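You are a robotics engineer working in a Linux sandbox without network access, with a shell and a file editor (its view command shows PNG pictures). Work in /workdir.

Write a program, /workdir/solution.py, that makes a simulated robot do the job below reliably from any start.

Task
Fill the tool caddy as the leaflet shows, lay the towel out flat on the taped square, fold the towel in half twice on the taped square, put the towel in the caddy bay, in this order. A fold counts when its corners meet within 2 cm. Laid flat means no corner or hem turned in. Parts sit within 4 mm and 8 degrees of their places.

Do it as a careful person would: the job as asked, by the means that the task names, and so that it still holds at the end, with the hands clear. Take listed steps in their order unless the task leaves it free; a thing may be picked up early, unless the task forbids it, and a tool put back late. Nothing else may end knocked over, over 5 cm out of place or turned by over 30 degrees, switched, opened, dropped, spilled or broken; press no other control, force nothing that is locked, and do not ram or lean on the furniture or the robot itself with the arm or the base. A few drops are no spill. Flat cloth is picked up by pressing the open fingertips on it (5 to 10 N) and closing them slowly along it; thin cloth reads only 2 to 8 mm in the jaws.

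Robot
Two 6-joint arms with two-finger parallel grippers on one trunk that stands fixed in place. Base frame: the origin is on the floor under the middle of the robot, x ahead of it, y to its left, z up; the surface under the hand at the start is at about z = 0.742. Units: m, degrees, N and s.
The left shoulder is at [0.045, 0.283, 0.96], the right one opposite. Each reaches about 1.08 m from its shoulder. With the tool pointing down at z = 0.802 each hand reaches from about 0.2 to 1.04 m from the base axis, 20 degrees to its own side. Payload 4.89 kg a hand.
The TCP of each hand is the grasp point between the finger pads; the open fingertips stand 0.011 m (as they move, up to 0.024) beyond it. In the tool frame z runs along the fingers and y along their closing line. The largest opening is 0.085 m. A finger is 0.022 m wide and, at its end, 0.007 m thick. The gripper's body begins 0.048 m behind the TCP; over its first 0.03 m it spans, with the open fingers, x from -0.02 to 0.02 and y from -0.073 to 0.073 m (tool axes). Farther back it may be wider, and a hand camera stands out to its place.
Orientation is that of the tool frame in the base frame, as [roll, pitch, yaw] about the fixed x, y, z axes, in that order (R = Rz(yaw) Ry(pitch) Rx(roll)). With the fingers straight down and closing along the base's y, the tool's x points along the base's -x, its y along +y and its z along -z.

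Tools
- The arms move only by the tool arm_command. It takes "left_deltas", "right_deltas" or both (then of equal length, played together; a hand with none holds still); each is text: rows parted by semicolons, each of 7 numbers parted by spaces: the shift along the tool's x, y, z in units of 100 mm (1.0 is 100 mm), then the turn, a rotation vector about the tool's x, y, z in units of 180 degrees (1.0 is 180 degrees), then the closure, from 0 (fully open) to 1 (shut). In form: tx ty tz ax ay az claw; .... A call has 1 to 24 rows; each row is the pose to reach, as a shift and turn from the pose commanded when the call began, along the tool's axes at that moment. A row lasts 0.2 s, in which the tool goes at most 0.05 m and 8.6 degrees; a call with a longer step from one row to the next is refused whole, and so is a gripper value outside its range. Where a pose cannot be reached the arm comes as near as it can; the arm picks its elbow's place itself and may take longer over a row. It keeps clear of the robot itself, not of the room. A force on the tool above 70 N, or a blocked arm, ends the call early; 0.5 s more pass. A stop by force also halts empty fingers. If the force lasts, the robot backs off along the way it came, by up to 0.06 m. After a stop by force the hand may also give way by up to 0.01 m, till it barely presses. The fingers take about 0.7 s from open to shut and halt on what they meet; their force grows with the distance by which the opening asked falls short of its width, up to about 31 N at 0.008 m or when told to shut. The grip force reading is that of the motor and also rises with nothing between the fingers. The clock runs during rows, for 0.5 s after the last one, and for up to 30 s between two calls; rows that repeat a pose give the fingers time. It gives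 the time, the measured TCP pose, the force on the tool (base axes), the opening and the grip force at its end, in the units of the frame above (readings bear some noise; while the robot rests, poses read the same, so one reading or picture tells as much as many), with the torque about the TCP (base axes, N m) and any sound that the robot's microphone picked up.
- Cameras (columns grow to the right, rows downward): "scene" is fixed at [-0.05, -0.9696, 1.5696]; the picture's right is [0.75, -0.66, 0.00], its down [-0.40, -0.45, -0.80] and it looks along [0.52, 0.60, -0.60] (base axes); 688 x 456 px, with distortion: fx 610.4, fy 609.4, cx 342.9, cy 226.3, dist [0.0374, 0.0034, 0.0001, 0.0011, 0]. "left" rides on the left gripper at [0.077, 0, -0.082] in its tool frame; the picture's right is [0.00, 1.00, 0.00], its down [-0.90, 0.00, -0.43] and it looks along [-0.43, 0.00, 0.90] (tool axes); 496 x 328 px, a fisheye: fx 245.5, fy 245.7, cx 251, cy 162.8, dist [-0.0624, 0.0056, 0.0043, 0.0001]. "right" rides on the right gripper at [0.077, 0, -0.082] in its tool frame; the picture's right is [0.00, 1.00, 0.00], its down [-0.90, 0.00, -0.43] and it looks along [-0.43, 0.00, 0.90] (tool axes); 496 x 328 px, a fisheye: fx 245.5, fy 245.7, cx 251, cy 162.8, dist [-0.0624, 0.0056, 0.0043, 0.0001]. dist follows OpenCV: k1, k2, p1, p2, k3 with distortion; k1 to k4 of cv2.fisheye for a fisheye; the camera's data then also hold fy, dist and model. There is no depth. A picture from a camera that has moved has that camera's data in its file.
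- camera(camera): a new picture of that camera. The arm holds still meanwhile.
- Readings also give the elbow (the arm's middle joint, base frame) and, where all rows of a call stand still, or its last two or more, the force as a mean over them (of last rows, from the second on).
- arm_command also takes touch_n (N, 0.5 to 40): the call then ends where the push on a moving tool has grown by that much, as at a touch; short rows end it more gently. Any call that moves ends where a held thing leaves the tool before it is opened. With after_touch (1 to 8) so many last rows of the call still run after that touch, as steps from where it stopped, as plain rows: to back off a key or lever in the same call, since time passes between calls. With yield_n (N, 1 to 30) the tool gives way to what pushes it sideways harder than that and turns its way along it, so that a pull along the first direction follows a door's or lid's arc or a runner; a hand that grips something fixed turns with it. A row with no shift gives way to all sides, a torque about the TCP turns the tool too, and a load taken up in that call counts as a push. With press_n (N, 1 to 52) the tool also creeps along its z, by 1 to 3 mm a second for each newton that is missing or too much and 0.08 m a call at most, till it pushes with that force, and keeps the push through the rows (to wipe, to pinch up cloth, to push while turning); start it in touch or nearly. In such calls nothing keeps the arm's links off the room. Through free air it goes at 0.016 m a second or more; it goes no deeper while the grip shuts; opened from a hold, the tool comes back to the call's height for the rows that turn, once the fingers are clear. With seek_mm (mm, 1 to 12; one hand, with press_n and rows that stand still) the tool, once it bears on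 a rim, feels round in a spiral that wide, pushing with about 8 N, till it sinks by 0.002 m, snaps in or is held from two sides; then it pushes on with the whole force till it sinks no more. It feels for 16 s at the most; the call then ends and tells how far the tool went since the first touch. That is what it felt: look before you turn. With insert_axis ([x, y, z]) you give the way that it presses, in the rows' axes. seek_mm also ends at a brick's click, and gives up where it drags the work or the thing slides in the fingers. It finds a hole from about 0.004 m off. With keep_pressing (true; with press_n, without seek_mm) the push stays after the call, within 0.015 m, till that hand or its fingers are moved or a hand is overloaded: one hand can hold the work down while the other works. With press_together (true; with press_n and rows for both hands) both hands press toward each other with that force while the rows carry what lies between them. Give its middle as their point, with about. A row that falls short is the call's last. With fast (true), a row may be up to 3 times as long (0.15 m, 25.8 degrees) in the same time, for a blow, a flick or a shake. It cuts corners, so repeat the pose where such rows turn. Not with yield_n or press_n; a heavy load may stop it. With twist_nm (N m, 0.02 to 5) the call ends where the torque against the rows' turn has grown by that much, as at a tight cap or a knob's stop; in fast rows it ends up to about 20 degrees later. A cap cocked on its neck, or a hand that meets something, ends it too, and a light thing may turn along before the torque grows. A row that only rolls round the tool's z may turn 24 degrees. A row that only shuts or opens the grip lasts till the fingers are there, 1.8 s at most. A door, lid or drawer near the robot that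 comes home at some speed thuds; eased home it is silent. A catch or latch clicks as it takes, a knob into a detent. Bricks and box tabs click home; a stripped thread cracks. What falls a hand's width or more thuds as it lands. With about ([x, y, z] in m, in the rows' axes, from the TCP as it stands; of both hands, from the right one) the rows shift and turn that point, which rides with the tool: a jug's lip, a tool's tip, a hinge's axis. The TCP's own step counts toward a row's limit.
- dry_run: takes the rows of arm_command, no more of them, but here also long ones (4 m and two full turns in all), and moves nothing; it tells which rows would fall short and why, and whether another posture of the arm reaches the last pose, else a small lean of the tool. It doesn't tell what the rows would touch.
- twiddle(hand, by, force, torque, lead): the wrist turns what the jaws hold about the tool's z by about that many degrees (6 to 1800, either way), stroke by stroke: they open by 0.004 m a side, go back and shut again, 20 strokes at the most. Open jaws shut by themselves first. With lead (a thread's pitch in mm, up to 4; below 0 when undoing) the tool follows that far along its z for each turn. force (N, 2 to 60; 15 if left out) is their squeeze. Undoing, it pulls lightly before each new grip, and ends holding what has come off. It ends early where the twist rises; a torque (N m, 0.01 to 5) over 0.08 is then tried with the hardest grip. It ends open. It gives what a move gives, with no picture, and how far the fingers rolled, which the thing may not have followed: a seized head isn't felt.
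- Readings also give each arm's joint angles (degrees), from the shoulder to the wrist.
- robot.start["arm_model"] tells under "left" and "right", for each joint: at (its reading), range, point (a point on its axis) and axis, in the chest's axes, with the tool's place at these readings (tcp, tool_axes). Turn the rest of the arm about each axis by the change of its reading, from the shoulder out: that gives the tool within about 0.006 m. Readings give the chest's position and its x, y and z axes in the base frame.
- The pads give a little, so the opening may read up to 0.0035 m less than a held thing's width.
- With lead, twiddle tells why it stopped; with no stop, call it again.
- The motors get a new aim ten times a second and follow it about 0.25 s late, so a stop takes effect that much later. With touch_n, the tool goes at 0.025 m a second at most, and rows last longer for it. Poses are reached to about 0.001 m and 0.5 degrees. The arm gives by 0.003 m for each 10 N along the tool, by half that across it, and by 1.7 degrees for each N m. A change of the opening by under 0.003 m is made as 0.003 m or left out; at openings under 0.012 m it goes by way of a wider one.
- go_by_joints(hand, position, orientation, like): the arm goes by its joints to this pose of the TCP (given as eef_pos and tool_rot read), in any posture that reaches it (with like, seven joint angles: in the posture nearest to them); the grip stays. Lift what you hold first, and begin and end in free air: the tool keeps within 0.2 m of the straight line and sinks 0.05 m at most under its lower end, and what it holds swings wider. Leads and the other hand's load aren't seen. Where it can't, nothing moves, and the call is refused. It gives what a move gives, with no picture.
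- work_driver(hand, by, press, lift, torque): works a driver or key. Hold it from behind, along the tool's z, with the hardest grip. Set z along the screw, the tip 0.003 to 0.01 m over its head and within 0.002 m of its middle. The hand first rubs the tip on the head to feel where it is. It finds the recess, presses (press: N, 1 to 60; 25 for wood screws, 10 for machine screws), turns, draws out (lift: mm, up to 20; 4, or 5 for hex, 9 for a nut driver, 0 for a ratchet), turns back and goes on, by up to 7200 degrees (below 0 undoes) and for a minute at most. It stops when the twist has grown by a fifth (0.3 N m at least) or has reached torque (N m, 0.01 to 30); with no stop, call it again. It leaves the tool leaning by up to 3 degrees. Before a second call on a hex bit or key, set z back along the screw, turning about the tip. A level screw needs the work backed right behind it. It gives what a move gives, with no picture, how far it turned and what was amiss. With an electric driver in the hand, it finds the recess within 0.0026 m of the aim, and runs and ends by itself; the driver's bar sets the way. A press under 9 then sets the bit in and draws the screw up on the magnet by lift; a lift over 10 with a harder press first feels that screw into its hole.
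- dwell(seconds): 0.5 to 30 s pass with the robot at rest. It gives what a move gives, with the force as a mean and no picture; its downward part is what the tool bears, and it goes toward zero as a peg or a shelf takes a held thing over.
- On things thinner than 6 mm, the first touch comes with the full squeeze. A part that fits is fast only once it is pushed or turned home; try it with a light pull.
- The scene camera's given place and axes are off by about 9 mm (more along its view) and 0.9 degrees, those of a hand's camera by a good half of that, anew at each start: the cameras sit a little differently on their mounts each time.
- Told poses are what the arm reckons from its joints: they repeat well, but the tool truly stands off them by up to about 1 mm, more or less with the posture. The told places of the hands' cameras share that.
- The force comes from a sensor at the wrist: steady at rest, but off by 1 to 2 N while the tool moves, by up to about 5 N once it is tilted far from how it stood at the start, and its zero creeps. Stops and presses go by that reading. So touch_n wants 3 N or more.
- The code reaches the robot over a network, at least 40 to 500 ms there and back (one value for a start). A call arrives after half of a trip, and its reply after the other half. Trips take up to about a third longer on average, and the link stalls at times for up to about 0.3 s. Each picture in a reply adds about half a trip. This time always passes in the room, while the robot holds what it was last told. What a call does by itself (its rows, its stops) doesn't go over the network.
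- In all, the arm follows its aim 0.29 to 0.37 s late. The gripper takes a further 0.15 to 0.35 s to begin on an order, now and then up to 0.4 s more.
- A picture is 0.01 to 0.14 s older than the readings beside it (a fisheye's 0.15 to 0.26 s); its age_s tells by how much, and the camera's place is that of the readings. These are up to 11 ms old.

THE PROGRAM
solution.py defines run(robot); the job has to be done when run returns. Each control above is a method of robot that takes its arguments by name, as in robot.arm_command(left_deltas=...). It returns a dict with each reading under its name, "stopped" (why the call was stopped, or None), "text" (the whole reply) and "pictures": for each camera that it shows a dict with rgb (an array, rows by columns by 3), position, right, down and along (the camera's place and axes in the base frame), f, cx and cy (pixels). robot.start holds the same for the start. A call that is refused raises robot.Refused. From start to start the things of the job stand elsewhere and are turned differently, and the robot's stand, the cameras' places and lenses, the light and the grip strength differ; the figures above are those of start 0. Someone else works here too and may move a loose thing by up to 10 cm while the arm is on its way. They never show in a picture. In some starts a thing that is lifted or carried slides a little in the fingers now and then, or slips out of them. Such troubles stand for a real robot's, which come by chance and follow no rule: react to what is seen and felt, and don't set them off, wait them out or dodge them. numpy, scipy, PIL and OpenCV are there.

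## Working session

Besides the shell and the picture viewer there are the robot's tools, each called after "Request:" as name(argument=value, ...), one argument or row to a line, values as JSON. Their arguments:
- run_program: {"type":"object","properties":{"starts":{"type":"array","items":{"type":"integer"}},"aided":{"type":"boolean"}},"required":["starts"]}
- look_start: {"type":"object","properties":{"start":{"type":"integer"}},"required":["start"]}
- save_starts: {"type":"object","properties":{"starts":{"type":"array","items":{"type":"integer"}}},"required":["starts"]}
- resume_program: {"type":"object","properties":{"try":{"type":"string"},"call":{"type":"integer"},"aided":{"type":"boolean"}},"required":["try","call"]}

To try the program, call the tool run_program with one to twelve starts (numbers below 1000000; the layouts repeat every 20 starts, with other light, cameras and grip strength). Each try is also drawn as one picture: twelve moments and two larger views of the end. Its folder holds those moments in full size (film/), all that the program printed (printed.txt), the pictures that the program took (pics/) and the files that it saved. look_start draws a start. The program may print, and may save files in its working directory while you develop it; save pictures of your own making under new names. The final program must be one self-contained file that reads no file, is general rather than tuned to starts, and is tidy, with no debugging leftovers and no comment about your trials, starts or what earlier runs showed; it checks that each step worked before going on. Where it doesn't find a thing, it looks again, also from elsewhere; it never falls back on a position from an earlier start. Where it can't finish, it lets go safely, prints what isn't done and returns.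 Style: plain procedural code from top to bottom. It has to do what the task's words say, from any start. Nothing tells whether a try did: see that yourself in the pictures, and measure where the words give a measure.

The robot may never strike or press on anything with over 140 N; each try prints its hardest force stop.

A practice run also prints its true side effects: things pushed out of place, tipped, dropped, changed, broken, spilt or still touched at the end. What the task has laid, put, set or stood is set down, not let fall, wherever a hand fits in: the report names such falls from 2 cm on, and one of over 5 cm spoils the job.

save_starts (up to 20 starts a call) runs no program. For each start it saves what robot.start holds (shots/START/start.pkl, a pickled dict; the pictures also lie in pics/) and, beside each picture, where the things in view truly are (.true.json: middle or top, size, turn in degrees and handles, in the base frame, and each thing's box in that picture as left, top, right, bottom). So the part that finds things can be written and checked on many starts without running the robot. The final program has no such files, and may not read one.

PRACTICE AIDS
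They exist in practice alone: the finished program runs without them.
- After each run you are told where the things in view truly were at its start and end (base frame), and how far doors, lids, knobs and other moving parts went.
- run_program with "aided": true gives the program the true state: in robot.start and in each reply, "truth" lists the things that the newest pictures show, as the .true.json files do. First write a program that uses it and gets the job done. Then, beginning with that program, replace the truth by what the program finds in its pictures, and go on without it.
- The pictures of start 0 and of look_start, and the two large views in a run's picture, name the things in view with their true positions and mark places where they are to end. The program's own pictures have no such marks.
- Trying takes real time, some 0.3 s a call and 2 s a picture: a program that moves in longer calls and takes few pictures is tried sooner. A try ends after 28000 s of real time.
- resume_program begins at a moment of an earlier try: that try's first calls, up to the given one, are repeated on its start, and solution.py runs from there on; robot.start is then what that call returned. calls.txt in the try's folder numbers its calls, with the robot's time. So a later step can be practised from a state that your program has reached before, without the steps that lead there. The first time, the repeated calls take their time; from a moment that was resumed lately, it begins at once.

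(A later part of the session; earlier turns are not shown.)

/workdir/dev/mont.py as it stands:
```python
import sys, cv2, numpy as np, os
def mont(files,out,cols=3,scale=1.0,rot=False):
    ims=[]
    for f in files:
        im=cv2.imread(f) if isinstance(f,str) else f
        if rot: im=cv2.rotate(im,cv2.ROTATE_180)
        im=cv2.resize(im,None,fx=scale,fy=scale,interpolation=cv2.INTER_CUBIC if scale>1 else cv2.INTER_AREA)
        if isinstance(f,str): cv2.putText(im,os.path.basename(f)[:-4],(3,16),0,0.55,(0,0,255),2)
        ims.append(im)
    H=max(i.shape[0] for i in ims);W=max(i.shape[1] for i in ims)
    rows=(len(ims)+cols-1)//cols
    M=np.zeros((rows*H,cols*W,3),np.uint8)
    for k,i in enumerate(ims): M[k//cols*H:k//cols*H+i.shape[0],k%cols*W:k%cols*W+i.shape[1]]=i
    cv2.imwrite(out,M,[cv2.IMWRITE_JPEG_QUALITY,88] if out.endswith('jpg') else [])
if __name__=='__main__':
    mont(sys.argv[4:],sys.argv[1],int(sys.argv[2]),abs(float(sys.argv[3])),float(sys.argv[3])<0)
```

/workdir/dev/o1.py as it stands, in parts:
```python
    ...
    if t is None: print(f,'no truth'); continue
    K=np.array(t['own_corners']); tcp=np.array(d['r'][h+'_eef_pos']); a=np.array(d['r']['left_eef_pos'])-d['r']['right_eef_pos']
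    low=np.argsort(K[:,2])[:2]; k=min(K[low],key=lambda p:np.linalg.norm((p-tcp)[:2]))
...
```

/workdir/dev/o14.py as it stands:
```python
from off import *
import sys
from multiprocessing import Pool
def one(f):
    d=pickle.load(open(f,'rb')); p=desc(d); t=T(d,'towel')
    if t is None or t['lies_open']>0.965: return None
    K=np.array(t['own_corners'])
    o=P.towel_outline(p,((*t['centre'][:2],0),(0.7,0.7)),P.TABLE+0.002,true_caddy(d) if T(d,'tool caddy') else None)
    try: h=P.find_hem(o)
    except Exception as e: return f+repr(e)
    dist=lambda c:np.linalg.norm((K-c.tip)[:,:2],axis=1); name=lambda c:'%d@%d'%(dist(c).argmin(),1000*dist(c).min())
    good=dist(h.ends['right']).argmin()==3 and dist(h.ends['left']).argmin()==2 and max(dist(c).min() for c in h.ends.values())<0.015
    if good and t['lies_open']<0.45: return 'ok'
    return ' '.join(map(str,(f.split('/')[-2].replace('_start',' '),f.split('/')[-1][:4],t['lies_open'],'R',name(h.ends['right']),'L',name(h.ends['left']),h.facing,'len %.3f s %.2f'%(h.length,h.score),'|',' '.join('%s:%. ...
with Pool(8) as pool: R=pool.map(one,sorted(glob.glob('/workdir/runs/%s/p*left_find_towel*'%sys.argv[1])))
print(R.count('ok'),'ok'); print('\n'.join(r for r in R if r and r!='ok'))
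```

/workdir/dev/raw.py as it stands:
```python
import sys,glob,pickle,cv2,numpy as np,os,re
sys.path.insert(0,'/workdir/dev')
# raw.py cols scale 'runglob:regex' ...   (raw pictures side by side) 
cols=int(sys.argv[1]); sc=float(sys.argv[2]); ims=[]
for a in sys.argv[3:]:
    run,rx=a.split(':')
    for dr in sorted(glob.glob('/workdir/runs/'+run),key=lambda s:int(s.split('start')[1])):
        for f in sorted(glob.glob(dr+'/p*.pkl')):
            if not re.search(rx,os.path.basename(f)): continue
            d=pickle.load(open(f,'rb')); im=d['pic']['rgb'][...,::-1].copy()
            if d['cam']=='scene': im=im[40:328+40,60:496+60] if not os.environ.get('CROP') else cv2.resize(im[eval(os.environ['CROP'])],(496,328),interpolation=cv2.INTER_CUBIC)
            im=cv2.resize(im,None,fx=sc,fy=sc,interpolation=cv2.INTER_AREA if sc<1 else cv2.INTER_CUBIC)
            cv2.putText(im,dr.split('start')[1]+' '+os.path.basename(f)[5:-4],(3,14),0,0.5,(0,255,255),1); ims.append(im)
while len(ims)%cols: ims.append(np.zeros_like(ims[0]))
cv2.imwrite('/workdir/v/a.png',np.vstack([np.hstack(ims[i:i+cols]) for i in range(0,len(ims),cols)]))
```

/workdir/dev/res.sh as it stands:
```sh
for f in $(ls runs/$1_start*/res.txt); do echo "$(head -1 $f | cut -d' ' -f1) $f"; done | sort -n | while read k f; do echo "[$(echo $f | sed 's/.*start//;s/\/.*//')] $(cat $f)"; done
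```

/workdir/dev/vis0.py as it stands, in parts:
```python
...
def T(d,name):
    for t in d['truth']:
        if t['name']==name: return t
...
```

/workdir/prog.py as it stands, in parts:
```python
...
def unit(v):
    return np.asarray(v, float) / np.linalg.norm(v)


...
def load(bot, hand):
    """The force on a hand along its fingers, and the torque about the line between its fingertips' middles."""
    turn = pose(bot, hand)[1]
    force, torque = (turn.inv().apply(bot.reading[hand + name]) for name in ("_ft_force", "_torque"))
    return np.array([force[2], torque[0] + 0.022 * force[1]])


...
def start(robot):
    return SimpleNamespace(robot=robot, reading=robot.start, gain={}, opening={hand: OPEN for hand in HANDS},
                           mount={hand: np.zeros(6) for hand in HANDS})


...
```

Request:
run_program(
  starts=[342,362,346,347,367,341,343,344,349,350,353,358],
  aided=true,
)

```text
start 342: the program ran to its end; ended at 293 s after 171 calls; force stops 0; side effects: none; picture: runs/046_start342/film.png
truly, at the start (base frame, m): tool caddy middle [0.447, -0.068, 0.756], turned -161.0 degrees; agate mortar middle [0.327, -0.325, 0.761], turned -90.0 degrees; brass sieve middle [0.4, -0.325, 0.76], turned -90.0 degrees; agate pestle middle [0.458, -0.325, 0.783], turned -90.0 degrees; powder brush middle [0.509, -0.325, 0.797], turned -90.0 degrees; micro spatula middle [0.56, -0.325, 0.802], turned -90.0 degrees; towel middle [0.4, 0.183, 0.759], its own corners [[0.331, 0.112, 0.743], [0.33, 0.197, 0.762], [0.423, 0.341, 0.743], [0.489, 0.111, 0.764]], 33% lying open; taped square top [0.5, 0.26, 0.742], turned -90.0 degrees; caddy bay top [0.435, -0.034, 0.746], turned -161.0 degrees; grinding kit leaflet middle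 [0.755, -0.2, 0.875], turned -98.0 degrees; white drying tray middle [0.44, -0.325, 0.754], turned -90.0 degrees
truly, at the end (base frame, m): tool caddy middle [0.434, -0.075, 0.756], turned -159.0 degrees; agate mortar middle [0.327, -0.325, 0.761], turned -90.0 degrees; brass sieve middle [0.4, -0.325, 0.76], turned -90.0 degrees; agate pestle middle [0.458, -0.325, 0.783], turned -90.0 degrees; powder brush middle [0.509, -0.325, 0.797], turned -90.0 degrees; micro spatula middle [0.56, -0.325, 0.802], turned -90.0 degrees; towel middle [0.422, -0.054, 0.756], its own corners [[0.522, -0.098, 0.751], [0.507, -0.092, 0.747], [0.517, -0.096, 0.747], [0.521, -0.096, 0.748]], 24% lying open; taped square top [0.5, 0.26, 0.742], turned -90.0 degrees; caddy bay top [0.421, -0.041, 0.746], turned -159.0 degrees; white drying tray middle [0.44, -0.325, 0.754], turned -90.0 degrees; grinding kit leaflet middle [0.755, -0.2, 0.875], turned -98.0 degrees

start 362: the program ran to its end; ended at 192 s after 102 calls; force stops 0; side effects: none; picture: runs/046_start362/film.png
truly, at the start (base frame, m): tool caddy middle [0.447, -0.068, 0.756], turned -161.0 degrees; agate mortar middle [0.327, -0.325, 0.761], turned -90.0 degrees; brass sieve middle [0.4, -0.325, 0.76], turned -90.0 degrees; agate pestle middle [0.458, -0.325, 0.783], turned -90.0 degrees; powder brush middle [0.509, -0.325, 0.797], turned -90.0 degrees; micro spatula middle [0.56, -0.325, 0.802], turned -90.0 degrees; towel middle [0.4, 0.183, 0.759], its own corners [[0.331, 0.112, 0.743], [0.33, 0.197, 0.762], [0.423, 0.341, 0.743], [0.489, 0.111, 0.764]], 33% lying open; taped square top [0.5, 0.26, 0.742], turned -90.0 degrees; caddy bay top [0.435, -0.034, 0.746], turned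 -161.0 degrees; grinding kit leaflet middle [0.755, -0.2, 0.875], turned -98.0 degrees; white drying tray middle [0.44, -0.325, 0.754], turned -90.0 degrees
truly, at the end (base frame, m): tool caddy middle [0.447, -0.068, 0.756], turned -161.0 degrees; agate mortar middle [0.327, -0.325, 0.761], turned -90.0 degrees; brass sieve middle [0.4, -0.325, 0.76], turned -90.0 degrees; agate pestle middle [0.458, -0.325, 0.783], turned -90.0 degrees; powder brush middle [0.509, -0.325, 0.797], turned -90.0 degrees; micro spatula middle [0.56, -0.325, 0.802], turned -90.0 degrees; towel middle [0.558, 0.327, 0.744], its own corners [[0.473, 0.174, 0.743], [0.683, 0.339, 0.744], [0.728, 0.337, 0.743], [0.486, 0.176, 0.744]], 52% lying open; taped square top [0.5, 0.26, 0.742], turned -90.0 degrees; caddy bay top [0.435, -0.034, 0.746], turned -161.0 degrees; white drying tray middle [0.44, -0.325, 0.754], turned -90.0 degrees; grinding kit leaflet middle [0.755, -0.2, 0.875], turned -98.0 degrees

start 346: the program ran to its end; ended at 390 s after 188 calls; force stops 0; side effects: none; picture: runs/046_start346/film.png
truly, at the start (base frame, m): tool caddy middle [0.627, -0.119, 0.756], turned -92.0 degrees; agate mortar middle [0.485, -0.328, 0.761], turned -91.0 degrees; brass sieve middle [0.558, -0.329, 0.76], turned -91.0 degrees; agate pestle middle [0.616, -0.329, 0.783], turned -91.0 degrees; powder brush middle [0.667, -0.33, 0.797], turned -91.0 degrees; micro spatula middle [0.718, -0.33, 0.802], turned -91.0 degrees; towel middle [0.572, 0.261, 0.759], its own corners [[0.525, 0.195, 0.743], [0.511, 0.3, 0.743], [0.59, 0.402, 0.743], [0.658, 0.211, 0.743]], 32% lying open; taped square top [0.65, 0.26, 0.742], turned -90.0 degrees; caddy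 bay top [0.591, -0.117, 0.746], turned -92.0 degrees; white drying tray middle [0.598, -0.329, 0.754], turned -91.0 degrees
truly, at the end (base frame, m): tool caddy middle [0.627, -0.119, 0.756], turned -92.0 degrees; agate mortar middle [0.485, -0.328, 0.761], turned -91.0 degrees; brass sieve middle [0.558, -0.329, 0.76], turned -91.0 degrees; agate pestle middle [0.616, -0.329, 0.783], turned -91.0 degrees; powder brush middle [0.667, -0.33, 0.797], turned -91.0 degrees; micro spatula middle [0.718, -0.33, 0.802], turned -91.0 degrees; towel middle [0.568, -0.134, 0.758], its own corners [[0.654, -0.188, 0.749], [0.627, -0.177, 0.747], [0.642, -0.177, 0.747], [0.659, -0.19, 0.747]], 20% lying open; taped square top [0.65, 0.26, 0.742], turned -90.0 degrees; caddy bay top [0.591, -0.117, 0.746], turned -92.0 degrees; white drying tray middle [0.598, -0.329, 0.754], turned -91.0 degrees; grinding kit leaflet middle [0.914, -0.254, 0.875], turned -93.0 degrees

start 347: the program ran to its end; ended at 226 s after 123 calls; force stops 0; side effects: none; picture: runs/046_start347/film.png
truly, at the start (base frame, m): tool caddy middle [0.609, -0.26, 0.756], turned -100.0 degrees; agate mortar middle [0.486, -0.478, 0.761], turned -88.0 degrees; brass sieve middle [0.559, -0.476, 0.76], turned -88.0 degrees; agate pestle middle [0.617, -0.473, 0.783], turned -88.0 degrees; powder brush middle [0.668, -0.471, 0.797], turned -88.0 degrees; micro spatula middle [0.719, -0.469, 0.802], turned -88.0 degrees; towel middle [0.59, 0.035, 0.759], its own corners [[0.546, -0.03, 0.743], [0.525, 0.072, 0.756], [0.586, 0.193, 0.744], [0.682, -0.026, 0.743]], 32% lying open; taped square top [0.65, 0.11, 0.742], turned -90.0 degrees; caddy bay top [0.573, -0.254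, 0.746], turned -100.0 degrees; white drying tray middle [0.599, -0.474, 0.754], turned -88.0 degrees; grinding kit leaflet middle [0.918, -0.372, 0.875], turned -95.0 degrees
truly, at the end (base frame, m): tool caddy middle [0.609, -0.26, 0.756], turned -100.0 degrees; agate mortar middle [0.486, -0.478, 0.761], turned -88.0 degrees; brass sieve middle [0.559, -0.476, 0.76], turned -88.0 degrees; agate pestle middle [0.617, -0.473, 0.783], turned -88.0 degrees; powder brush middle [0.668, -0.471, 0.797], turned -88.0 degrees; micro spatula middle [0.719, -0.469, 0.802], turned -88.0 degrees; towel middle [0.661, 0.138, 0.744], its own corners [[0.804, -0.037, 0.743], [0.527, -0.03, 0.757], [0.516, 0.319, 0.743], [0.804, 0.304, 0.745]], 95% lying open; taped square top [0.65, 0.11, 0.742], turned -90.0 degrees; caddy bay top [0.573, -0.254, 0.746], turned -100.0 degrees

start 367: the program ran to its end; ended at 180 s after 108 calls; force stops 0; side effects: none; picture: runs/046_start367/film.png
truly, at the start (base frame, m): tool caddy middle [0.609, -0.26, 0.756], turned -100.0 degrees; agate mortar middle [0.486, -0.478, 0.761], turned -88.0 degrees; brass sieve middle [0.559, -0.476, 0.76], turned -88.0 degrees; agate pestle middle [0.617, -0.473, 0.783], turned -88.0 degrees; powder brush middle [0.668, -0.471, 0.797], turned -88.0 degrees; micro spatula middle [0.719, -0.469, 0.802], turned -88.0 degrees; towel middle [0.59, 0.035, 0.759], its own corners [[0.546, -0.03, 0.743], [0.525, 0.072, 0.756], [0.586, 0.193, 0.744], [0.682, -0.026, 0.743]], 32% lying open; taped square top [0.65, 0.11, 0.742], turned -90.0 degrees; caddy bay top [0.573, -0.254, 0.746], turned -100.0 degrees; white drying tray middle [0.599, -0.474, 0.754], turned -88.0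 degrees
truly, at the end (base frame, m): tool caddy middle [0.609, -0.26, 0.756], turned -100.0 degrees; agate mortar middle [0.486, -0.478, 0.761], turned -88.0 degrees; brass sieve middle [0.559, -0.476, 0.76], turned -88.0 degrees; agate pestle middle [0.617, -0.473, 0.783], turned -88.0 degrees; powder brush middle [0.668, -0.471, 0.797], turned -88.0 degrees; micro spatula middle [0.719, -0.469, 0.802], turned -88.0 degrees; towel middle [0.672, 0.143, 0.743], its own corners [[0.807, -0.04, 0.743], [0.519, -0.025, 0.743], [0.534, 0.328, 0.743], [0.823, 0.31, 0.745]], 99% lying open; taped square top [0.65, 0.11, 0.742], turned -90.0 degrees; caddy bay top [0.573, -0.254, 0.746], turned -100.0 degrees; grinding kit leaflet middle [0.918, -0.372, 0.875], turned -95.0 degrees

start 341: the program ran to its end; ended at 247 s after 115 calls; force stops 0; side effects: none; picture: runs/046_start341/film.png
truly, at the start (base frame, m): tool caddy middle [0.624, -0.077, 0.756], turned -93.0 degrees; agate mortar middle [0.478, -0.285, 0.761], turned -90.0 degrees; brass sieve middle [0.551, -0.286, 0.76], turned -90.0 degrees; agate pestle middle [0.609, -0.286, 0.783], turned -90.0 degrees; powder brush middle [0.66, -0.286, 0.797], turned -90.0 degrees; micro spatula middle [0.711, -0.286, 0.802], turned -90.0 degrees; towel middle [0.535, 0.241, 0.759], its own corners [[0.491, 0.153, 0.743], [0.51, 0.292, 0.751], [0.501, 0.405, 0.743], [0.678, 0.206, 0.743]], 36% lying open; taped square top [0.65, 0.31, 0.742], turned -90.0 degrees; caddy bay top [0.588, -0.075, 0.746], turned -93.0 degrees; white drying tray middle [0.591, -0.286, 0.754], turned -90.0 degrees; grinding kit leaflet middle [0.919, -0.189, 0.875], turned -88.0 degrees
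truly, at the end (base frame, m): tool caddy middle [0.624, -0.077, 0.756], turned -93.0 degrees; agate mortar middle [0.478, -0.285, 0.761], turned -90.0 degrees; brass sieve middle [0.551, -0.286, 0.76], turned -90.0 degrees; agate pestle middle [0.609, -0.286, 0.783], turned -90.0 degrees; powder brush middle [0.66, -0.286, 0.797], turned -90.0 degrees; micro spatula middle [0.711, -0.286, 0.802], turned -90.0 degrees; towel middle [0.665, 0.293, 0.746], its own corners [[0.661, 0.236, 0.751], [0.773, 0.264, 0.743], [0.774, 0.266, 0.744], [0.773, 0.268, 0.75]], 27% lying open; taped square top [0.65, 0.31, 0.742], turned -90.0 degrees; caddy bay top [0.588, -0.075, 0.746], turned -93.0 degrees; white drying tray middle [0.591, -0.286, 0.754], turned -90.0 degrees

start 343: the program ran to its end; ended at 269 s after 146 calls; force stops 0; side effects: none; picture: runs/046_start343/film.png
truly, at the start (base frame, m): tool caddy middle [0.522, -0.098, 0.756], turned 178.0 degrees; agate mortar middle [0.377, -0.325, 0.761], turned -90.0 degrees; brass sieve middle [0.45, -0.325, 0.76], turned -90.0 degrees; agate pestle middle [0.508, -0.325, 0.783], turned -90.0 degrees; powder brush middle [0.559, -0.325, 0.797], turned -90.0 degrees; micro spatula middle [0.61, -0.325, 0.802], turned -90.0 degrees; towel middle [0.438, 0.155, 0.758], its own corners [[0.396, 0.101, 0.743], [0.373, 0.196, 0.757], [0.438, 0.306, 0.743], [0.537, 0.076, 0.743]], 32% lying open; taped square top [0.55, 0.26, 0.742], turned -90.0 degrees; caddy bay top [0.524, -0.062, 0.746], turned 178.0 degrees; white drying tray middle [0.49, -0.325, 0.754], turned -90.0 degrees; grinding kit leaflet middle [0.825, -0.132, 0.875], turned -96.0 degrees
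truly, at the end (base frame, m): tool caddy middle [0.522, -0.098, 0.756], turned 178.0 degrees; agate mortar middle [0.377, -0.325, 0.761], turned -90.0 degrees; brass sieve middle [0.45, -0.325, 0.76], turned -90.0 degrees; agate pestle middle [0.508, -0.325, 0.783], turned -90.0 degrees; powder brush middle [0.559, -0.325, 0.797], turned -90.0 degrees; micro spatula middle [0.61, -0.325, 0.802], turned -90.0 degrees; towel middle [0.508, -0.072, 0.754], its own corners [[0.592, -0.138, 0.756], [0.6, -0.094, 0.747], [0.603, -0.133, 0.747], [0.608, -0.129, 0.755]], 25% lying open; taped square top [0.55, 0.26, 0.742], turned -90.0 degrees; caddy bay top [0.524, -0.062, 0.746], turned 178.0 degrees; grinding kit leaflet middle [0.825, -0.132, 0.875], turned -96.0 degrees; white drying tray middle [0.49, -0.325, 0.754], turned -90.0 degrees

start 344: the program ran to its end; ended at 198 s after 118 calls; force stops 0; side effects: none; picture: runs/046_start344/film.png
truly, at the start (base frame, m): tool caddy middle [0.491, -0.206, 0.756], turned -103.0 degrees; agate mortar middle [0.377, -0.425, 0.761], turned -90.0 degrees; brass sieve middle [0.45, -0.425, 0.76], turned -90.0 degrees; agate pestle middle [0.508, -0.425, 0.783], turned -90.0 degrees; powder brush middle [0.559, -0.425, 0.797], turned -90.0 degrees; micro spatula middle [0.61, -0.425, 0.802], turned -90.0 degrees; towel middle [0.442, 0.036, 0.759], its own corners [[0.397, -0.03, 0.743], [0.421, 0.098, 0.753], [0.436, 0.19, 0.743], [0.553, -0.023, 0.743]], 32% lying open; taped square top [0.55, 0.16, 0.742], turned -90.0 degrees; caddy bay top [0.455, -0.198, 0.746], turned -103.0 degrees; white drying tray middle [0.49, -0.425, 0.754], turned -90.0 degrees; grinding kit leaflet middle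 [0.807, -0.232, 0.875], turned -91.0 degrees
truly, at the end (base frame, m): tool caddy middle [0.491, -0.206, 0.756], turned -103.0 degrees; agate mortar middle [0.377, -0.425, 0.761], turned -90.0 degrees; brass sieve middle [0.45, -0.425, 0.76], turned -90.0 degrees; agate pestle middle [0.508, -0.425, 0.783], turned -90.0 degrees; powder brush middle [0.559, -0.425, 0.797], turned -90.0 degrees; micro spatula middle [0.61, -0.425, 0.802], turned -90.0 degrees; towel middle [0.66, 0.2, 0.748], its own corners [[0.739, 0.16, 0.748], [0.746, 0.143, 0.743], [0.75, 0.145, 0.745], [0.772, 0.19, 0.744]], 25% lying open; taped square top [0.55, 0.16, 0.742], turned -90.0 degrees; caddy bay top [0.455, -0.198, 0.746], turned -103.0 degrees; white drying tray middle [0.49, -0.425, 0.754], turned -90.0 degrees

start 349: the program ran to its end; ended at 255 s after 147 calls; force stops 0; side effects: none; picture: runs/046_start349/film.png
truly, at the start (base frame, m): tool caddy middle [0.519, -0.186, 0.756], turned -90.0 degrees; agate mortar middle [0.377, -0.375, 0.761], turned -90.0 degrees; brass sieve middle [0.45, -0.375, 0.76], turned -90.0 degrees; agate pestle middle [0.508, -0.375, 0.783], turned -90.0 degrees; powder brush middle [0.559, -0.375, 0.797], turned -90.0 degrees; micro spatula middle [0.61, -0.375, 0.802], turned -90.0 degrees; towel middle [0.508, 0.109, 0.759], its own corners [[0.457, 0.018, 0.743], [0.424, 0.132, 0.746], [0.51, 0.276, 0.743], [0.615, 0.039, 0.743]], 35% lying open; taped square top [0.55, 0.21, 0.742], turned -90.0 degrees; caddy bay top [0.482, -0.186, 0.746], turned -90.0 degrees; grinding kit leaflet middle [0.831, -0.22, 0.875], turned -77.0 degrees; white drying tray middle [0.49, -0.375, 0.754], turned -90.0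 degrees
truly, at the end (base frame, m): tool caddy middle [0.519, -0.186, 0.756], turned -90.0 degrees; agate mortar middle [0.377, -0.375, 0.761], turned -90.0 degrees; brass sieve middle [0.45, -0.375, 0.76], turned -90.0 degrees; agate pestle middle [0.508, -0.375, 0.783], turned -90.0 degrees; powder brush middle [0.559, -0.375, 0.797], turned -90.0 degrees; micro spatula middle [0.61, -0.375, 0.802], turned -90.0 degrees; towel middle [0.456, -0.204, 0.759], its own corners [[0.562, -0.251, 0.749], [0.533, -0.25, 0.747], [0.556, -0.243, 0.747], [0.56, -0.253, 0.748]], 23% lying open; taped square top [0.55, 0.21, 0.742], turned -90.0 degrees; caddy bay top [0.482, -0.186, 0.746], turned -90.0 degrees; white drying tray middle [0.49, -0.375, 0.754], turned -90.0 degrees; grinding kit leaflet middle [0.831, -0.22, 0.875], turned -77.0 degrees

start 350: the program ran to its end; ended at 209 s after 117 calls; force stops 0; side effects: none; picture: runs/046_start350/film.png
truly, at the start (base frame, m): tool caddy middle [0.629, -0.278, 0.756], turned -94.0 degrees; agate mortar middle [0.527, -0.475, 0.761], turned -90.0 degrees; brass sieve middle [0.6, -0.475, 0.76], turned -90.0 degrees; agate pestle middle [0.658, -0.475, 0.783], turned -90.0 degrees; powder brush middle [0.709, -0.475, 0.797], turned -90.0 degrees; micro spatula middle [0.76, -0.475, 0.802], turned -90.0 degrees; towel middle [0.677, 0.071, 0.758], its own corners [[0.62, 0.022, 0.743], [0.6, 0.107, 0.754], [0.714, 0.229, 0.743], [0.776, -0.017, 0.743]], 36% lying open; taped square top [0.7, 0.11, 0.742], turned -90.0 degrees; caddy bay top [0.593, -0.275, 0.746], turned -94.0 degrees; white drying tray middle [0.64, -0.475, 0.754], turned -90.0 degrees; grinding kit leaflet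 middle [0.972, -0.338, 0.875], turned -87.0 degrees
truly, at the end (base frame, m): tool caddy middle [0.629, -0.278, 0.756], turned -94.0 degrees; agate mortar middle [0.527, -0.475, 0.761], turned -90.0 degrees; brass sieve middle [0.6, -0.475, 0.76], turned -90.0 degrees; agate pestle middle [0.658, -0.475, 0.783], turned -90.0 degrees; powder brush middle [0.709, -0.475, 0.797], turned -90.0 degrees; micro spatula middle [0.76, -0.475, 0.802], turned -90.0 degrees; towel middle [0.737, 0.112, 0.748], its own corners [[0.686, 0.066, 0.755], [0.834, 0.075, 0.743], [0.84, 0.082, 0.743], [0.854, 0.101, 0.761]], 27% lying open; taped square top [0.7, 0.11, 0.742], turned -90.0 degrees; caddy bay top [0.593, -0.275, 0.746], turned -94.0 degrees; white drying tray middle [0.64, -0.475, 0.754], turned -90.0 degrees

start 353: the program ran to its end; ended at 276 s after 140 calls; force stops 0; side effects: none; picture: runs/046_start353/film.png
truly, at the start (base frame, m): tool caddy middle [0.474, -0.273, 0.756], turned -83.0 degrees; agate mortar middle [0.377, -0.475, 0.761], turned -90.0 degrees; brass sieve middle [0.45, -0.475, 0.76], turned -90.0 degrees; agate pestle middle [0.508, -0.475, 0.783], turned -90.0 degrees; powder brush middle [0.559, -0.475, 0.797], turned -90.0 degrees; micro spatula middle [0.61, -0.475, 0.802], turned -90.0 degrees; towel middle [0.453, 0.022, 0.758], its own corners [[0.393, -0.031, 0.743], [0.412, 0.093, 0.767], [0.476, 0.177, 0.743], [0.557, -0.067, 0.743]], 34% lying open; taped square top [0.55, 0.11, 0.742], turned -90.0 degrees; caddy bay top [0.437, -0.277, 0.746], turned -83.0 degrees; grinding kit leaflet middle [0.802, -0.349, 0.875], turned -94.0 degrees; white drying tray middle [0.49, -0.475, 0.754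], turned -90.0 degrees
truly, at the end (base frame, m): tool caddy middle [0.474, -0.273, 0.756], turned -83.0 degrees; agate mortar middle [0.377, -0.475, 0.761], turned -90.0 degrees; brass sieve middle [0.45, -0.475, 0.76], turned -90.0 degrees; agate pestle middle [0.508, -0.475, 0.783], turned -90.0 degrees; powder brush middle [0.559, -0.475, 0.797], turned -90.0 degrees; micro spatula middle [0.61, -0.475, 0.802], turned -90.0 degrees; towel middle [0.424, -0.298, 0.759], its own corners [[0.526, -0.351, 0.751], [0.499, -0.323, 0.747], [0.507, -0.328, 0.747], [0.525, -0.355, 0.747]], 23% lying open; taped square top [0.55, 0.11, 0.742], turned -90.0 degrees; caddy bay top [0.437, -0.277, 0.746], turned -83.0 degrees; white drying tray middle [0.49, -0.475, 0.754], turned -90.0 degrees; grinding kit leaflet middle [0.802, -0.349, 0.875], turned -94.0 degrees

start 358: the program ran to its end; ended at 334 s after 175 calls; force stops 0; side effects: none; picture: runs/046_start358/film.png
truly, at the start (base frame, m): tool caddy middle [0.602, -0.076, 0.756], turned -89.0 degrees; agate mortar middle [0.48, -0.279, 0.761], turned -91.0 degrees; brass sieve middle [0.553, -0.28, 0.76], turned -91.0 degrees; agate pestle middle [0.611, -0.281, 0.783], turned -91.0 degrees; powder brush middle [0.662, -0.282, 0.797], turned -91.0 degrees; micro spatula middle [0.713, -0.282, 0.802], turned -91.0 degrees; towel middle [0.532, 0.275, 0.758], its own corners [[0.473, 0.214, 0.743], [0.475, 0.334, 0.756], [0.536, 0.43, 0.743], [0.63, 0.195, 0.743]], 33% lying open; taped square top [0.65, 0.31, 0.742], turned -90.0 degrees; caddy bay top [0.566, -0.077, 0.746], turned -89.0 degrees; white drying tray middle [0.593, -0.281, 0.754], turned -91.0 degrees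; grinding kit leaflet middle [0.928, -0.083, 0.875], turned -99.0 degrees
truly, at the end (base frame, m): tool caddy middle [0.602, -0.076, 0.756], turned -89.0 degrees; agate mortar middle [0.48, -0.279, 0.761], turned -91.0 degrees; brass sieve middle [0.553, -0.28, 0.76], turned -91.0 degrees; agate pestle middle [0.611, -0.281, 0.783], turned -91.0 degrees; powder brush middle [0.662, -0.282, 0.797], turned -91.0 degrees; micro spatula middle [0.713, -0.282, 0.802], turned -91.0 degrees; towel middle [0.539, -0.097, 0.758], its own corners [[0.63, -0.159, 0.748], [0.592, -0.147, 0.747], [0.608, -0.143, 0.748], [0.627, -0.157, 0.747]], 22% lying open; taped square top [0.65, 0.31, 0.742], turned -90.0 degrees; caddy bay top [0.566, -0.077, 0.746], turned -89.0 degrees; white drying tray middle [0.593, -0.281, 0.754], turned -91.0 degrees; grinding kit leaflet middle [0.928, -0.083, 0.875], turned -99.0 degrees
```

```bash
cd /workdir; bash dev/res.sh 046
```

```text
[341] 0 BC
lay True z[3,1,1,2] open 0.99 top 11 hem32 g[28,28]
  ONCE  [-1,0,2] [-3,7,2] top 16 len [179,179] g[28,28]
  TWICE [2,1,2] [2,3,8] [-109,37,9] S116/117 g[46,28]
[349] 1 CB
lay True z[1,1,1,2] open 0.98 top 9 hem32 g[28,28]
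  ONCE  [-2,6,0] [0,7,2] top 8 len [179,180] g[28,25]
  TWICE [7,0,1] [6,-7,9] [8,-2,10] S9/12 g[53,28]
   pin  [-6,5,7] [4,-2,17] [2,0,20] S11/16 g[71]
   hang [-123,-16,178] [-115,-22,190] [-117,-19,195] S124/224
  BAYC  [23,7,5] [27,-3,6] [29,-1,7] S29/29
[342] 2 DE
lay True z[1,11,1,2] open 0.99 top 11 hem32 g[23,29]
  ONCE  [-1,4,1] [-3,2,2] top 9 len [183,180] g[29,29]
  TWICE [5,0,2] [6,1,9] [0,-2,10] S7/10 g[49,61]
   pin  [1,2,2] [-1,-3,33] [-9,-20,38] S23/42 g[49]
   hang [-1,3,168] [-2,-6,188] [-47,-23,201] S52/62
  BAYD  [11,7,6] [10,2,11] [6,-3,13] S12/13
   pin  [1,5,5] [13,9,8] [-15,-1,50] S29/51 g[64]
   hang [1,5,156] [12,9,161] [-19,-1,200] S32/50
  BAYE  [8,-7,5] [12,-8,6] [12,-11,9] S16/16
[346] 3 EC
lay False z[1,1,1,2] open 0.95 top 14 hem32 g[23,26]
lay False z[1,1,4,1] open 0.95 top 16 hem32 g[36,33]
lay True z[1,3,2,1] open 0.98 top 12 hem01 g[23,26]
  ONCE  [-1,-3,1] [6,16,0] top 17 len [180,176] g[26,26]
  TWICE [-1,3,3] [-10,-13,6] [-14,-4,8] S18/18 g[36,33]
   pin  [2,-1,9] [8,-1,46] [8,-6,46] S10/43 g[53]
   hang [1,-1,163] [0,-2,200] [-2,-6,200] S6/42
  BAYE  [15,0,5] [32,-12,5] [27,-10,7] S34/34
[347] 4 BD
lay False z[1,1,1,1] open 0.75 top 30 hem32 g[24,32]
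lay False z[1,10,3,6] open 0.99 top 12 hem12 g[24,28]
lay False z[1,15,1,3] open 0.99 top 15 hem03 g[24,24]
lay False z[1,15,1,3] open 0.95 top 21 hem03 g[28,41]
FAILED Unfinished('an arm was stopped on its way')
[343] 5 CE
lay True z[1,1,1,2] open 0.97 top 10 hem32 g[23,27]
  ONCE  [-5,5,0] [-7,4,2] top 12 len [182,179] g[23,27]
  TWICE [11,4,1] [14,2,15] [0,1,16] S14/19 g[44,44]
   pin  [-9,-1,2] [-4,1,38] [-12,1,26] S12/37 g[36]
   hang [-138,-53,173] [-139,-50,210] [-144,-52,196] S153/252
  BAYC  [5,-39,5] [9,-35,13] [-6,-44,14] S44/45
[358] 6 BC
lay True z[3,1,1,2] open 0.99 top 11 hem32 g[29,24]
  ONCE  [5,-8,0] [-7,-2,1] top 15 len [178,179] g[29,19]
  TWICE [-4,-5,2] [7,7,14] [6,7,15] S16/20 g[43,43]
   pin  [-10,-10,27] [-21,-7,42] [-26,-11,42] S28/38 g[84]
   hang [-8,-8,188] [-20,-4,205] [-24,-8,203] S25/35
  BAYB  [0,-4,7] [16,11,9] [11,3,9] S21/22
   pin  [-7,12,11] [-7,12,23] [-1,7,31] S13/26 g[32]
   hang [-95,-10,178] [-94,-5,191] [-96,-18,202] S98/220
  BAYC  [16,4,6] [35,-11,5] [38,-13,6] S39/39
[367] 7 CB
lay False z[1,1,1,1] open 0.76 top 44 hem32 g[32,32]
lay False z[1,1,3,6] open 0.98 top 12 hem12 g[23,20]
lay False z[1,1,1,3] open 0.99 top 10 hem03 g[29,29]
FAILED Unfinished('an arm was stopped on its way')
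[362] 8 DE
lay True z[2,15,1,1] open 0.98 top 15 hem32 g[29,29]
  ONCE  [29,34,-1] [6,11,1] top 12 len [145,175] g[23,29] missl missl missl missl
[350] 9 EC
lay True z[1,4,2,3] open 0.98 top 9 hem32 g[24,27]
  ONCE  [-1,8,0] [-4,7,2] top 11 len [179,179] g[27,27]
  TWICE [9,3,1] [31,11,19] [-130,71,13] S171/171 g[39,33]
[344] 10 BD
lay True z[2,1,1,2] open 0.98 top 10 hem32 g[29,44]
  ONCE  [0,4,1] [0,6,2] top 8 len [183,175] g[29,29]
  TWICE [4,0,3] [47,26,2] [3,18,6] S53/53 g[44,68]
[353] 11 CE
lay True z[1,1,1,1] open 0.98 top 10 hem32 g[37,30]
  ONCE  [1,5,2] [0,4,2] top 8 len [179,176] g[30,22]
  TWICE [5,-2,3] [17,1,9] [10,6,13] S17/18 g[37,44]
   pin  [-7,5,16] [0,2,30] [-4,1,34] S9/33 g[33]
   hang [-112,-29,186] [-122,-39,201] [-125,-40,203] S131/234
  BAYC  [7,-6,5] [22,-35,5] [23,-31,9] S41/41
```

```bash
cd /workdir; python3 dev/raw.py 4 0.8 '046_start343:pinchedC|liftedC' '046_start349:pinchedC|liftedC' '046_start342:pinchedD|liftedD'  '046_start358:pinchedB|liftedB' '046_start346:pinchedE|liftedE' '046_start353:pinchedC|liftedC'; cd dev; cat > o17.py <<'EOF'
from off import *
for dr in sorted(glob.glob('/workdir/runs/046_start*')):
    prev=None
    for f in sorted(glob.glob(dr+'/p*.pkl')):
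        tag=f.split('_')[-1][:-4]
        if not any(tag.startswith(t) for t in ('twice','pinched','lifted','bay')): continue
        d=pickle.load(open(f,'rb')); K=np.array(T(d,'towel')['own_corners'])
        if tag.startswith('pinched'):
            R=Rot.from_euler('xyz',d['r']['left_tool_rot'],degrees=True); u=R.apply(P.Y)*[1,1,0]; u*=np.sign(u@(K[1]-np.array(T(d,'towel')['centre']))); u=P.unit(u); v=np.cross(P.Z,u)
            tip=np.array(d['r']['left_eef_pos'])+0.024*R.apply(P.Z); fr=lambda A:str((1000*np.c_[(A-tip)@u,(A-tip)@v,A[:,2]-P.TABLE]).round().astype(int).tolist()).replace(' ','')
            print(dr[-3:],tag,'tipz %.1f'%(1000*(tip[2]-P.TABLE)),'roll %.1f'%np.degrees(R.apply(P.Z)@u),'before',fr(prev[[1,2,3,0]]),'after',fr(K[[1,2,3,0]]))
        prev=K
EOF
python3 o17.py
```

```text
342 pinchedD tipz 1.8 roll -7.8 before [[44,-72,1],[49,-71,2],[51,-71,9],[44,-74,10]] after [[37,-50,1],[38,-48,2],[36,-53,33],[29,-69,38]]
342 pinchedE tipz 5.9 roll -7.8 before [[47,-34,5],[58,-27,6],[57,-32,11],[53,-37,13]] after [[2,-36,6],[3,-30,5],[15,-26,8],[-13,-37,50]]
343 pinchedC tipz 3.0 roll -8.3 before [[23,-33,1],[34,-29,1],[37,-31,15],[23,-31,16]] after [[12,-26,1],[3,-27,2],[8,-25,38],[0,-25,26]]
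346 pinchedE tipz 3.1 roll -8.6 before [[57,-22,1],[57,-19,3],[47,-34,6],[44,-26,8]] after [[2,-18,4],[3,-19,9],[10,-20,46],[10,-24,46]]
349 pinchedC tipz 3.2 roll -7.5 before [[34,-31,1],[41,-29,1],[41,-37,9],[42,-31,10]] after [[9,-26,4],[3,-21,7],[12,-29,17],[11,-26,20]]
353 pinchedC tipz 3.7 roll -8.0 before [[24,-34,1],[28,-36,3],[41,-33,9],[33,-28,13]] after [[10,-37,1],[2,-31,16],[10,-35,30],[6,-36,34]]
358 pinchedB tipz 3.2 roll -2.1 before [[40,-55,1],[36,-60,2],[47,-48,14],[47,-49,15]] after [[26,-40,16],[16,-50,27],[5,-48,42],[0,-51,42]]
358 pinchedC tipz 7.3 roll -5.1 before [[24,-33,5],[24,-37,7],[40,-23,9],[35,-31,9]] after [[18,-36,5],[11,-24,11],[11,-24,23],[17,-29,31]]
```

View /workdir/v/a.png

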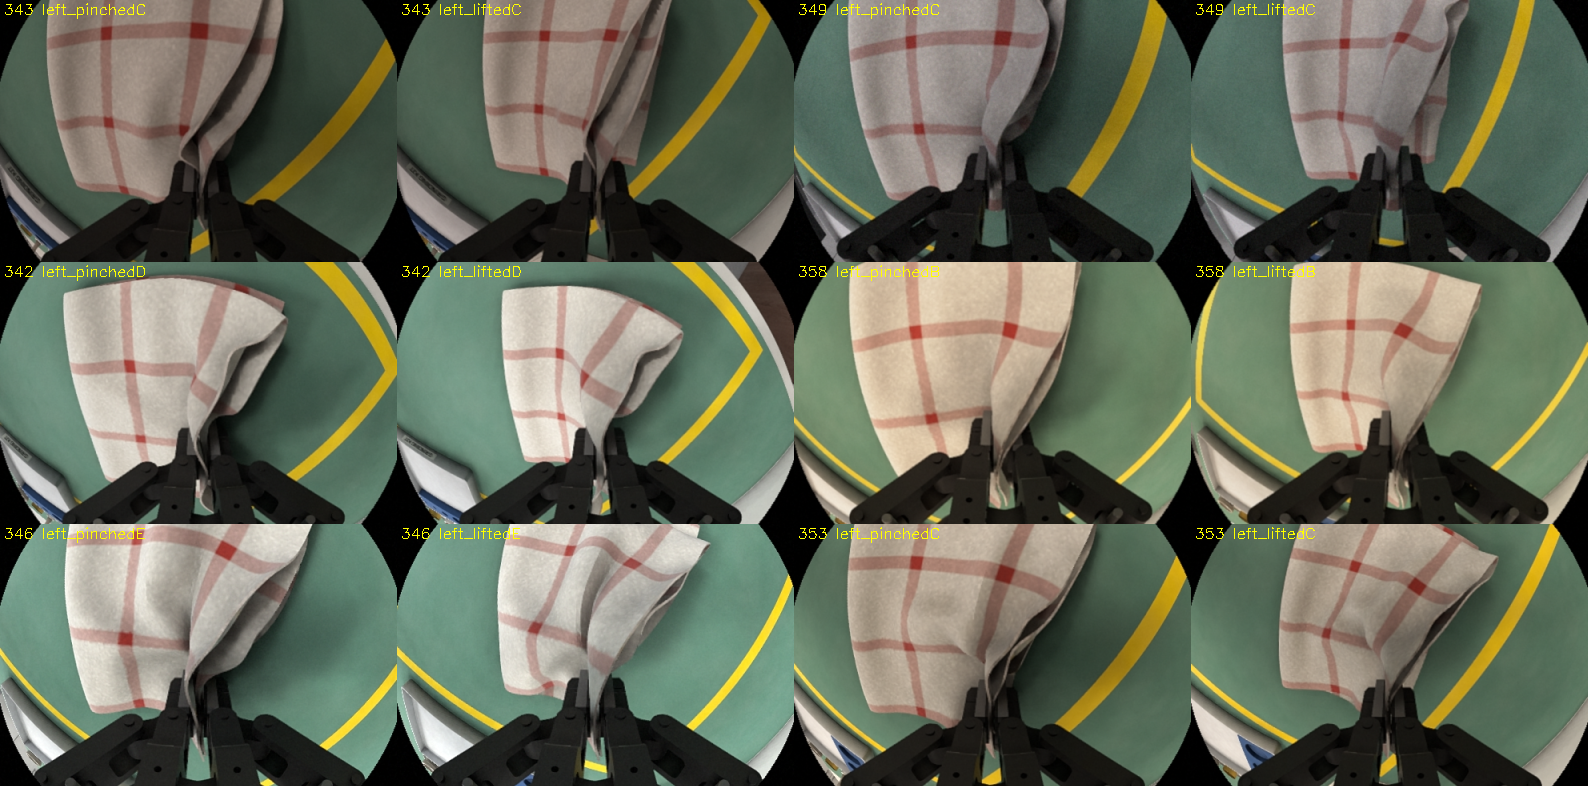

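```bash
cd /workdir; cd dev; python3 o10.py 046 twice 4 344 350 353 341 2>&1 | tail -2; cd ..; for s in 347 367; do grep -B4 -A9 Traceback runs/046_start$s/log.txt | cut -c1-400 | grep -v '^    '; done; grep -n 'hover\|pinch\|press_even' runs/046_start342/log.txt | tail -9 | cut -c1-150
```

```text
121   pic 27 left find_towel
## lay False z[1,15,1,3] open 0.95 top 21 hem03 g[28,41]
122  219.5  587 hover              l [0.6603,0.1407,1.1751] F[0.3,-0.4,-0.3] gap 0.0853 g0 | r [0.4016,-0.4711,1.0205] F[-0.1,0.3,0.0] gap 0.0853 g0  
123  225.5  592 hover              l [0.7663,0.2967,0.8768] F[0.1,0.2,0.0] gap 0.0480 g0 | r [0.5468,0.3088,0.9211] F[-0.3,-0.1,0.9] gap 0.0484 g0  ['left hand out of reach, approached as far as the arm can: row 22 (row 22: joint 6 at its end (1 is at the shoulder); short by 0.006 m and 3.0 degrees)']
Traceback (most recent call last):
  File "/workdir/dev/wrap.py", line 57, in guarded
  File "solution.py", line 35, in job
  File "/workdir/prog.py", line 1039, in lay_flat
106   pic 27 left find_towel
## lay False z[1,1,1,3] open 0.99 top 10 hem03 g[29,29]
107  175.1  436 hover              l [0.6611,0.1401,1.1761] F[-0.2,-0.4,-0.3] gap 0.0853 g0 | r [0.3996,-0.4707,1.0195] F[-0.7,-0.2,-0.1] gap 0.0853 g0  
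108  180.4  440 hover              l [0.7571,-0.0102,0.9082] F[-0.6,0.1,0.3] gap 0.0513 g0 | r [0.5376,-0.0638,0.9302] F[0.5,0.0,-0.1] gap 0.0513 g0  ['left hand out of reach, approached as far as the arm can: row 20 (row 20: joint 6 at its end (1 is at the shoulder); short by 0.012 m and 6.0 degrees)']
Traceback (most recent call last):
  File "/workdir/dev/wrap.py", line 57, in guarded
  File "solution.py", line 35, in job
  File "/workdir/prog.py", line 1039, in lay_flat
148:145  248.8  749 hover              l [0.4923,-0.0327,0.8961] F[-0.1,-0.8,0.0] gap 0.0847 g0  
149:146  252.2  753 hover              l [0.5046,-0.0517,0.8099] F[0.6,0.6,0.4] gap 0.0780 g0  
150:147  254.4  756 pinch              l [0.5042,-0.051,0.7636] F[0.1,0.5,0.6] gap 0.0780 g0  
151:148  255.7  762 press_evenly       l [0.5039,-0.0518,0.7606] F[-2.1,0.6,10.1] T[-0.21,0.41,-0.04] R[-179.4,0.2,109.1] gap 0.0792 g5 {'press_n': 9}
152:149  257.1  768 press_evenly       l [0.5038,-0.0519,0.7606] F[-1.7,0.8,9.6] T[-0.18,0.47,-0.05] R[-179.4,0.2,109.2] gap 0.0792 g5 {'press_n': 9} 
153:150  258.4  774 press_evenly       l [0.5043,-0.0521,0.7603] F[-1.6,0.7,8.4] T[-0.15,0.35,-0.05] R[-178.7,-0.2,109.0] gap 0.0792 g4 {'press_n': 9}
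154:151  259.8  782 press_evenly       l [0.5053,-0.0518,0.76] F[-0.4,-0.7,8.1] T[-0.01,0.03,-0.05] R[-177.6,-0.1,109.0] gap 0.0789 g3 {'press_n': 9} 
155:152  262.6  806 pinch              l [0.4745,-0.062,0.7717] F[2.1,0.6,8.6] T[0.0,0.04,-0.02] R[-172.2,0.0,109.1] gap 0.0064 g20 {'press_n': 9} 
156:154   pic 32 left pinchedE
```

View /workdir/v/a.png

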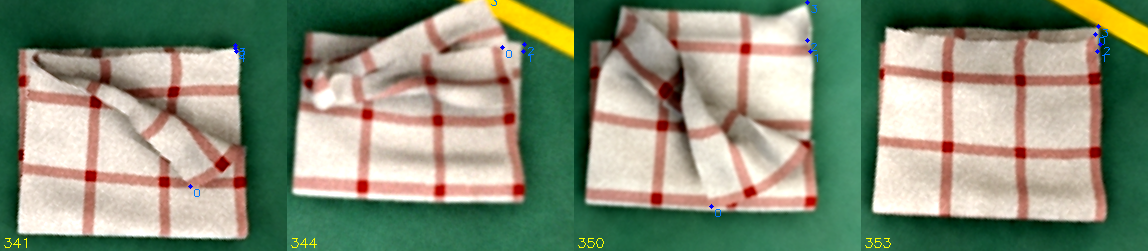

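```bash
cd /workdir; python3 - <<'EOF'
import pickle,glob,numpy as np
s=pickle.load(open(glob.glob('shots/*/start.pkl')[0],'rb'))
for h in ('left','right'):
    m=s['arm_model'][h]; js=m['joints'] if 'joints' in m else m
    print(h,[(j['at'],j['range']) for j in js] if isinstance(js,list) else js)
for f in sorted(glob.glob('runs/046_start349/p*'))[10:26]:
    r=pickle.load(open(f,'rb'))['r']; h=f.split('/')[-1].split('_')[1]
    print(f.split('/')[-1][5:20],r[h+'_eef_pos'],r[h+'_tool_rot'],r[h+'_joint angles'] if h+'_joint angles' in r else [k for k in r if 'joint' in k])
EOF
cd dev; python3 o14.py '046_start3[46]7'
```

```text
left {'at': [-6.17, -5.02, 0.0, 111.71, 106.64, 89.98, -6.09], 'range': [[-170.0, 170.0], [-95.0, 112.0], [0.0, 0.0], [2.0, 164.0], [-66.0, 273.0], [-170.0, 170.0], [-175.0, 175.0]], 'point': [[0.06, 0.42, 0.0], [0.0748, 0.2828, 0.0], [0.0748, 0.2828, 0.0], [0.0238, 0.409, 0.4234], [0.3971, 0.4494, 0.3108], [0.4108, 0.3232, 0.3108], [0.5101, 0.3339, 0.2107]], 'axis': [[0.0, 0.0, -1.0], [-0.1075, 0.9942, 0.0], [0.0, 0.0, 0.0], [-0.1075, 0.9942, 0.0], [0.1075, -0.9942, 0.0], [0.9942, 0.1075, -0.0008], [0.0007, 0.0004, 1.0]], 'slides': [False, False, False, False, False, False, False], 'tcp': [0.51, 0.3338, 0.0687], 'tool_axes': [[-1.0, -0.0015, 0.0007], [-0.0015, 1.0, -0.0004], [-0.0007, -0.0004, -1.0]]}
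right {'at': [17.66, 8.73, 0.0, 89.2, 97.93, 89.92, 17.61], 'range': [[-170.0, 170.0], [-95.0, 112.0], [0.0, 0.0], [2.0, 164.0], [-66.0, 273.0], [-170.0, 170.0], [-175.0, 175.0]], 'point': [[0.06, -0.42, 0.0], [0.0181, -0.2885, 0.0], [0.0181, -0.2885, 0.0], [0.1193, -0.3938, 0.4201], [0.4893, -0.2759, 0.366], [0.4507, -0.1549, 0.366], [0.546, -0.1245, 0.266]], 'axis': [[0.0, 0.0, 1.0], [-0.3034, 0.9528, 0.0], [0.0, 0.0, 0.0], [-0.3034, 0.9528, 0.0], [0.3034, -0.9528, 0.0], [-0.9528, -0.3034, 0.0], [-0.0005, 0.0014, -1.0]], 'slides': [False, False, False, False, False, False, False], 'tcp': [0.5459, -0.1243, 0.1239], 'tool_axes': [[-1.0, -0.001, 0.0005], [-0.001, 1.0, 0.0014], [-0.0005, 0.0014, -1.0]]}
left_calibrate_ [0.5264, 0.2414, 1.0281] [179.9, -7.8, -125.1] [2.1, 2.0, 0.0, 104.2, 101.9, 83.6, 56.8]
left_calibrate_ [0.4978, 0.2382, 0.9896] [-180.0, 8.0, 179.9] [6.6, -4.1, 0.0, 119.6, 123.4, 90.9, 6.5]
left_find_towel [0.5062, 0.1505, 0.9952] [179.9, -11.9, -179.9] [14.8, 10.7, 0.0, 97.9, 97.1, 87.1, 14.6]
left_find_towel [0.5458, 0.1412, 0.9961] [179.9, -12.1, -179.9] [14.7, 16.0, 0.0, 91.1, 95.4, 87.0, 14.5]
left_still_ther [0.5392, 0.2542, 0.813] [-179.8, -0.1, 158.0] [3.7, 19.7, 0.0, 121.4, 140.9, 89.8, -18.3]
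right_still_the [0.6156, 0.0748, 0.8133] [-179.8, -0.2, -98.9] [31.4, 44.7, 0.0, 77.2, 121.9, 90.3, -49.7]
left_find_towel [0.5659, 0.241, 1.0958] [-180.0, -11.6, 179.8] [4.6, 10.5, 0.0, 83.1, 82.1, 89.1, 4.4]
left_find_towel [0.561, 0.2401, 1.1762] [179.8, -12.1, -179.8] [4.8, 10.7, 0.0, 71.1, 69.8, 89.2, 4.9]
left_still_ther [0.7108, 0.3512, 0.8132] [-179.9, 0.1, 88.1] [-5.8, 34.7, 0.0, 95.6, 130.2, 89.9, -97.8]
right_still_the [0.7029, 0.1321, 0.8152] [-179.8, 0.0, -91.8] [31.6, 58.9, 0.0, 49.4, 108.4, 90.1, -56.6]
left_sight_corn [0.6008, 0.3627, 0.9055] [179.9, 0.0, 30.0] [-8.2, 14.3, 0.0, 110.6, 125.0, 89.9, -158.2]
right_sight_cor [0.4073, 0.2528, 0.9074] [180.0, 0.3, -150.3] [52.5, 40.5, 0.0, 69.6, 110.4, 90.1, 22.8]
left_sight_corn [0.6381, 0.2737, 0.8855] [179.9, 0.0, 30.0] [1.2, 22.2, 0.0, 103.0, 125.3, 89.9, -148.8]
right_sight_cor [0.4454, 0.1607, 0.8848] [-179.9, -0.1, -149.7] [45.4, 34.2, 0.0, 83.9, 117.9, 90.0, 15.1]
left_once.pkl [0.6076, 0.1762, 0.9965] [-180.0, -12.3, -179.9] [10.2, 21.6, 0.0, 83.4, 92.8, 87.9, 10.0]
left_still_ther [0.4271, 0.1374, 0.8156] [179.9, 14.1, 120.5] [15.5, 13.0, 0.0, 137.6, 160.9, 80.3, -43.2]
2 ok
046 347 p016 0.75 R 1@0 L 2@4 -1 len 0.347 s 1.25 | 0@55:0.3 3@4:0.3 2@4:0.5 1@0:0.7
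046 347 p026 0.95 R 2@3 L 3@3 -1 len 0.298 s 1.80 | 1@5:0.2 0@4:0.7 3@3:0.5 2@3:0.8
046 347 p027 0.95 R 0@2 L 3@3 1 len 0.354 s 1.80 | 1@4:0.2 0@2:0.8 3@3:0.5 2@5:0.6
046 367 p016 0.76 R 3@1 L 2@4 1 len 0.298 s 2.01 | 0@49:0.2 0@1:0.4 3@1:0.3 2@4:0.4 1@1:0.6
046 367 p017 0.76 R 1@2 L 2@4 -1 len 0.348 s 1.29 | 0@50:0.1 0@1:0.5 3@3:0.2 2@4:0.6 1@2:0.6
046 367 p018 0.76 R 1@1 L 2@4 -1 len 0.348 s 1.08 | 0@49:0.1 0@1:0.2 3@1:0.1 2@4:0.4 1@1:0.6
046 367 p019 0.76 R 1@0 L 2@6 -1 len 0.344 s 1.11 | 0@52:0.1 0@0:0.2 3@4:0.1 2@6:0.5 1@0:0.6
```

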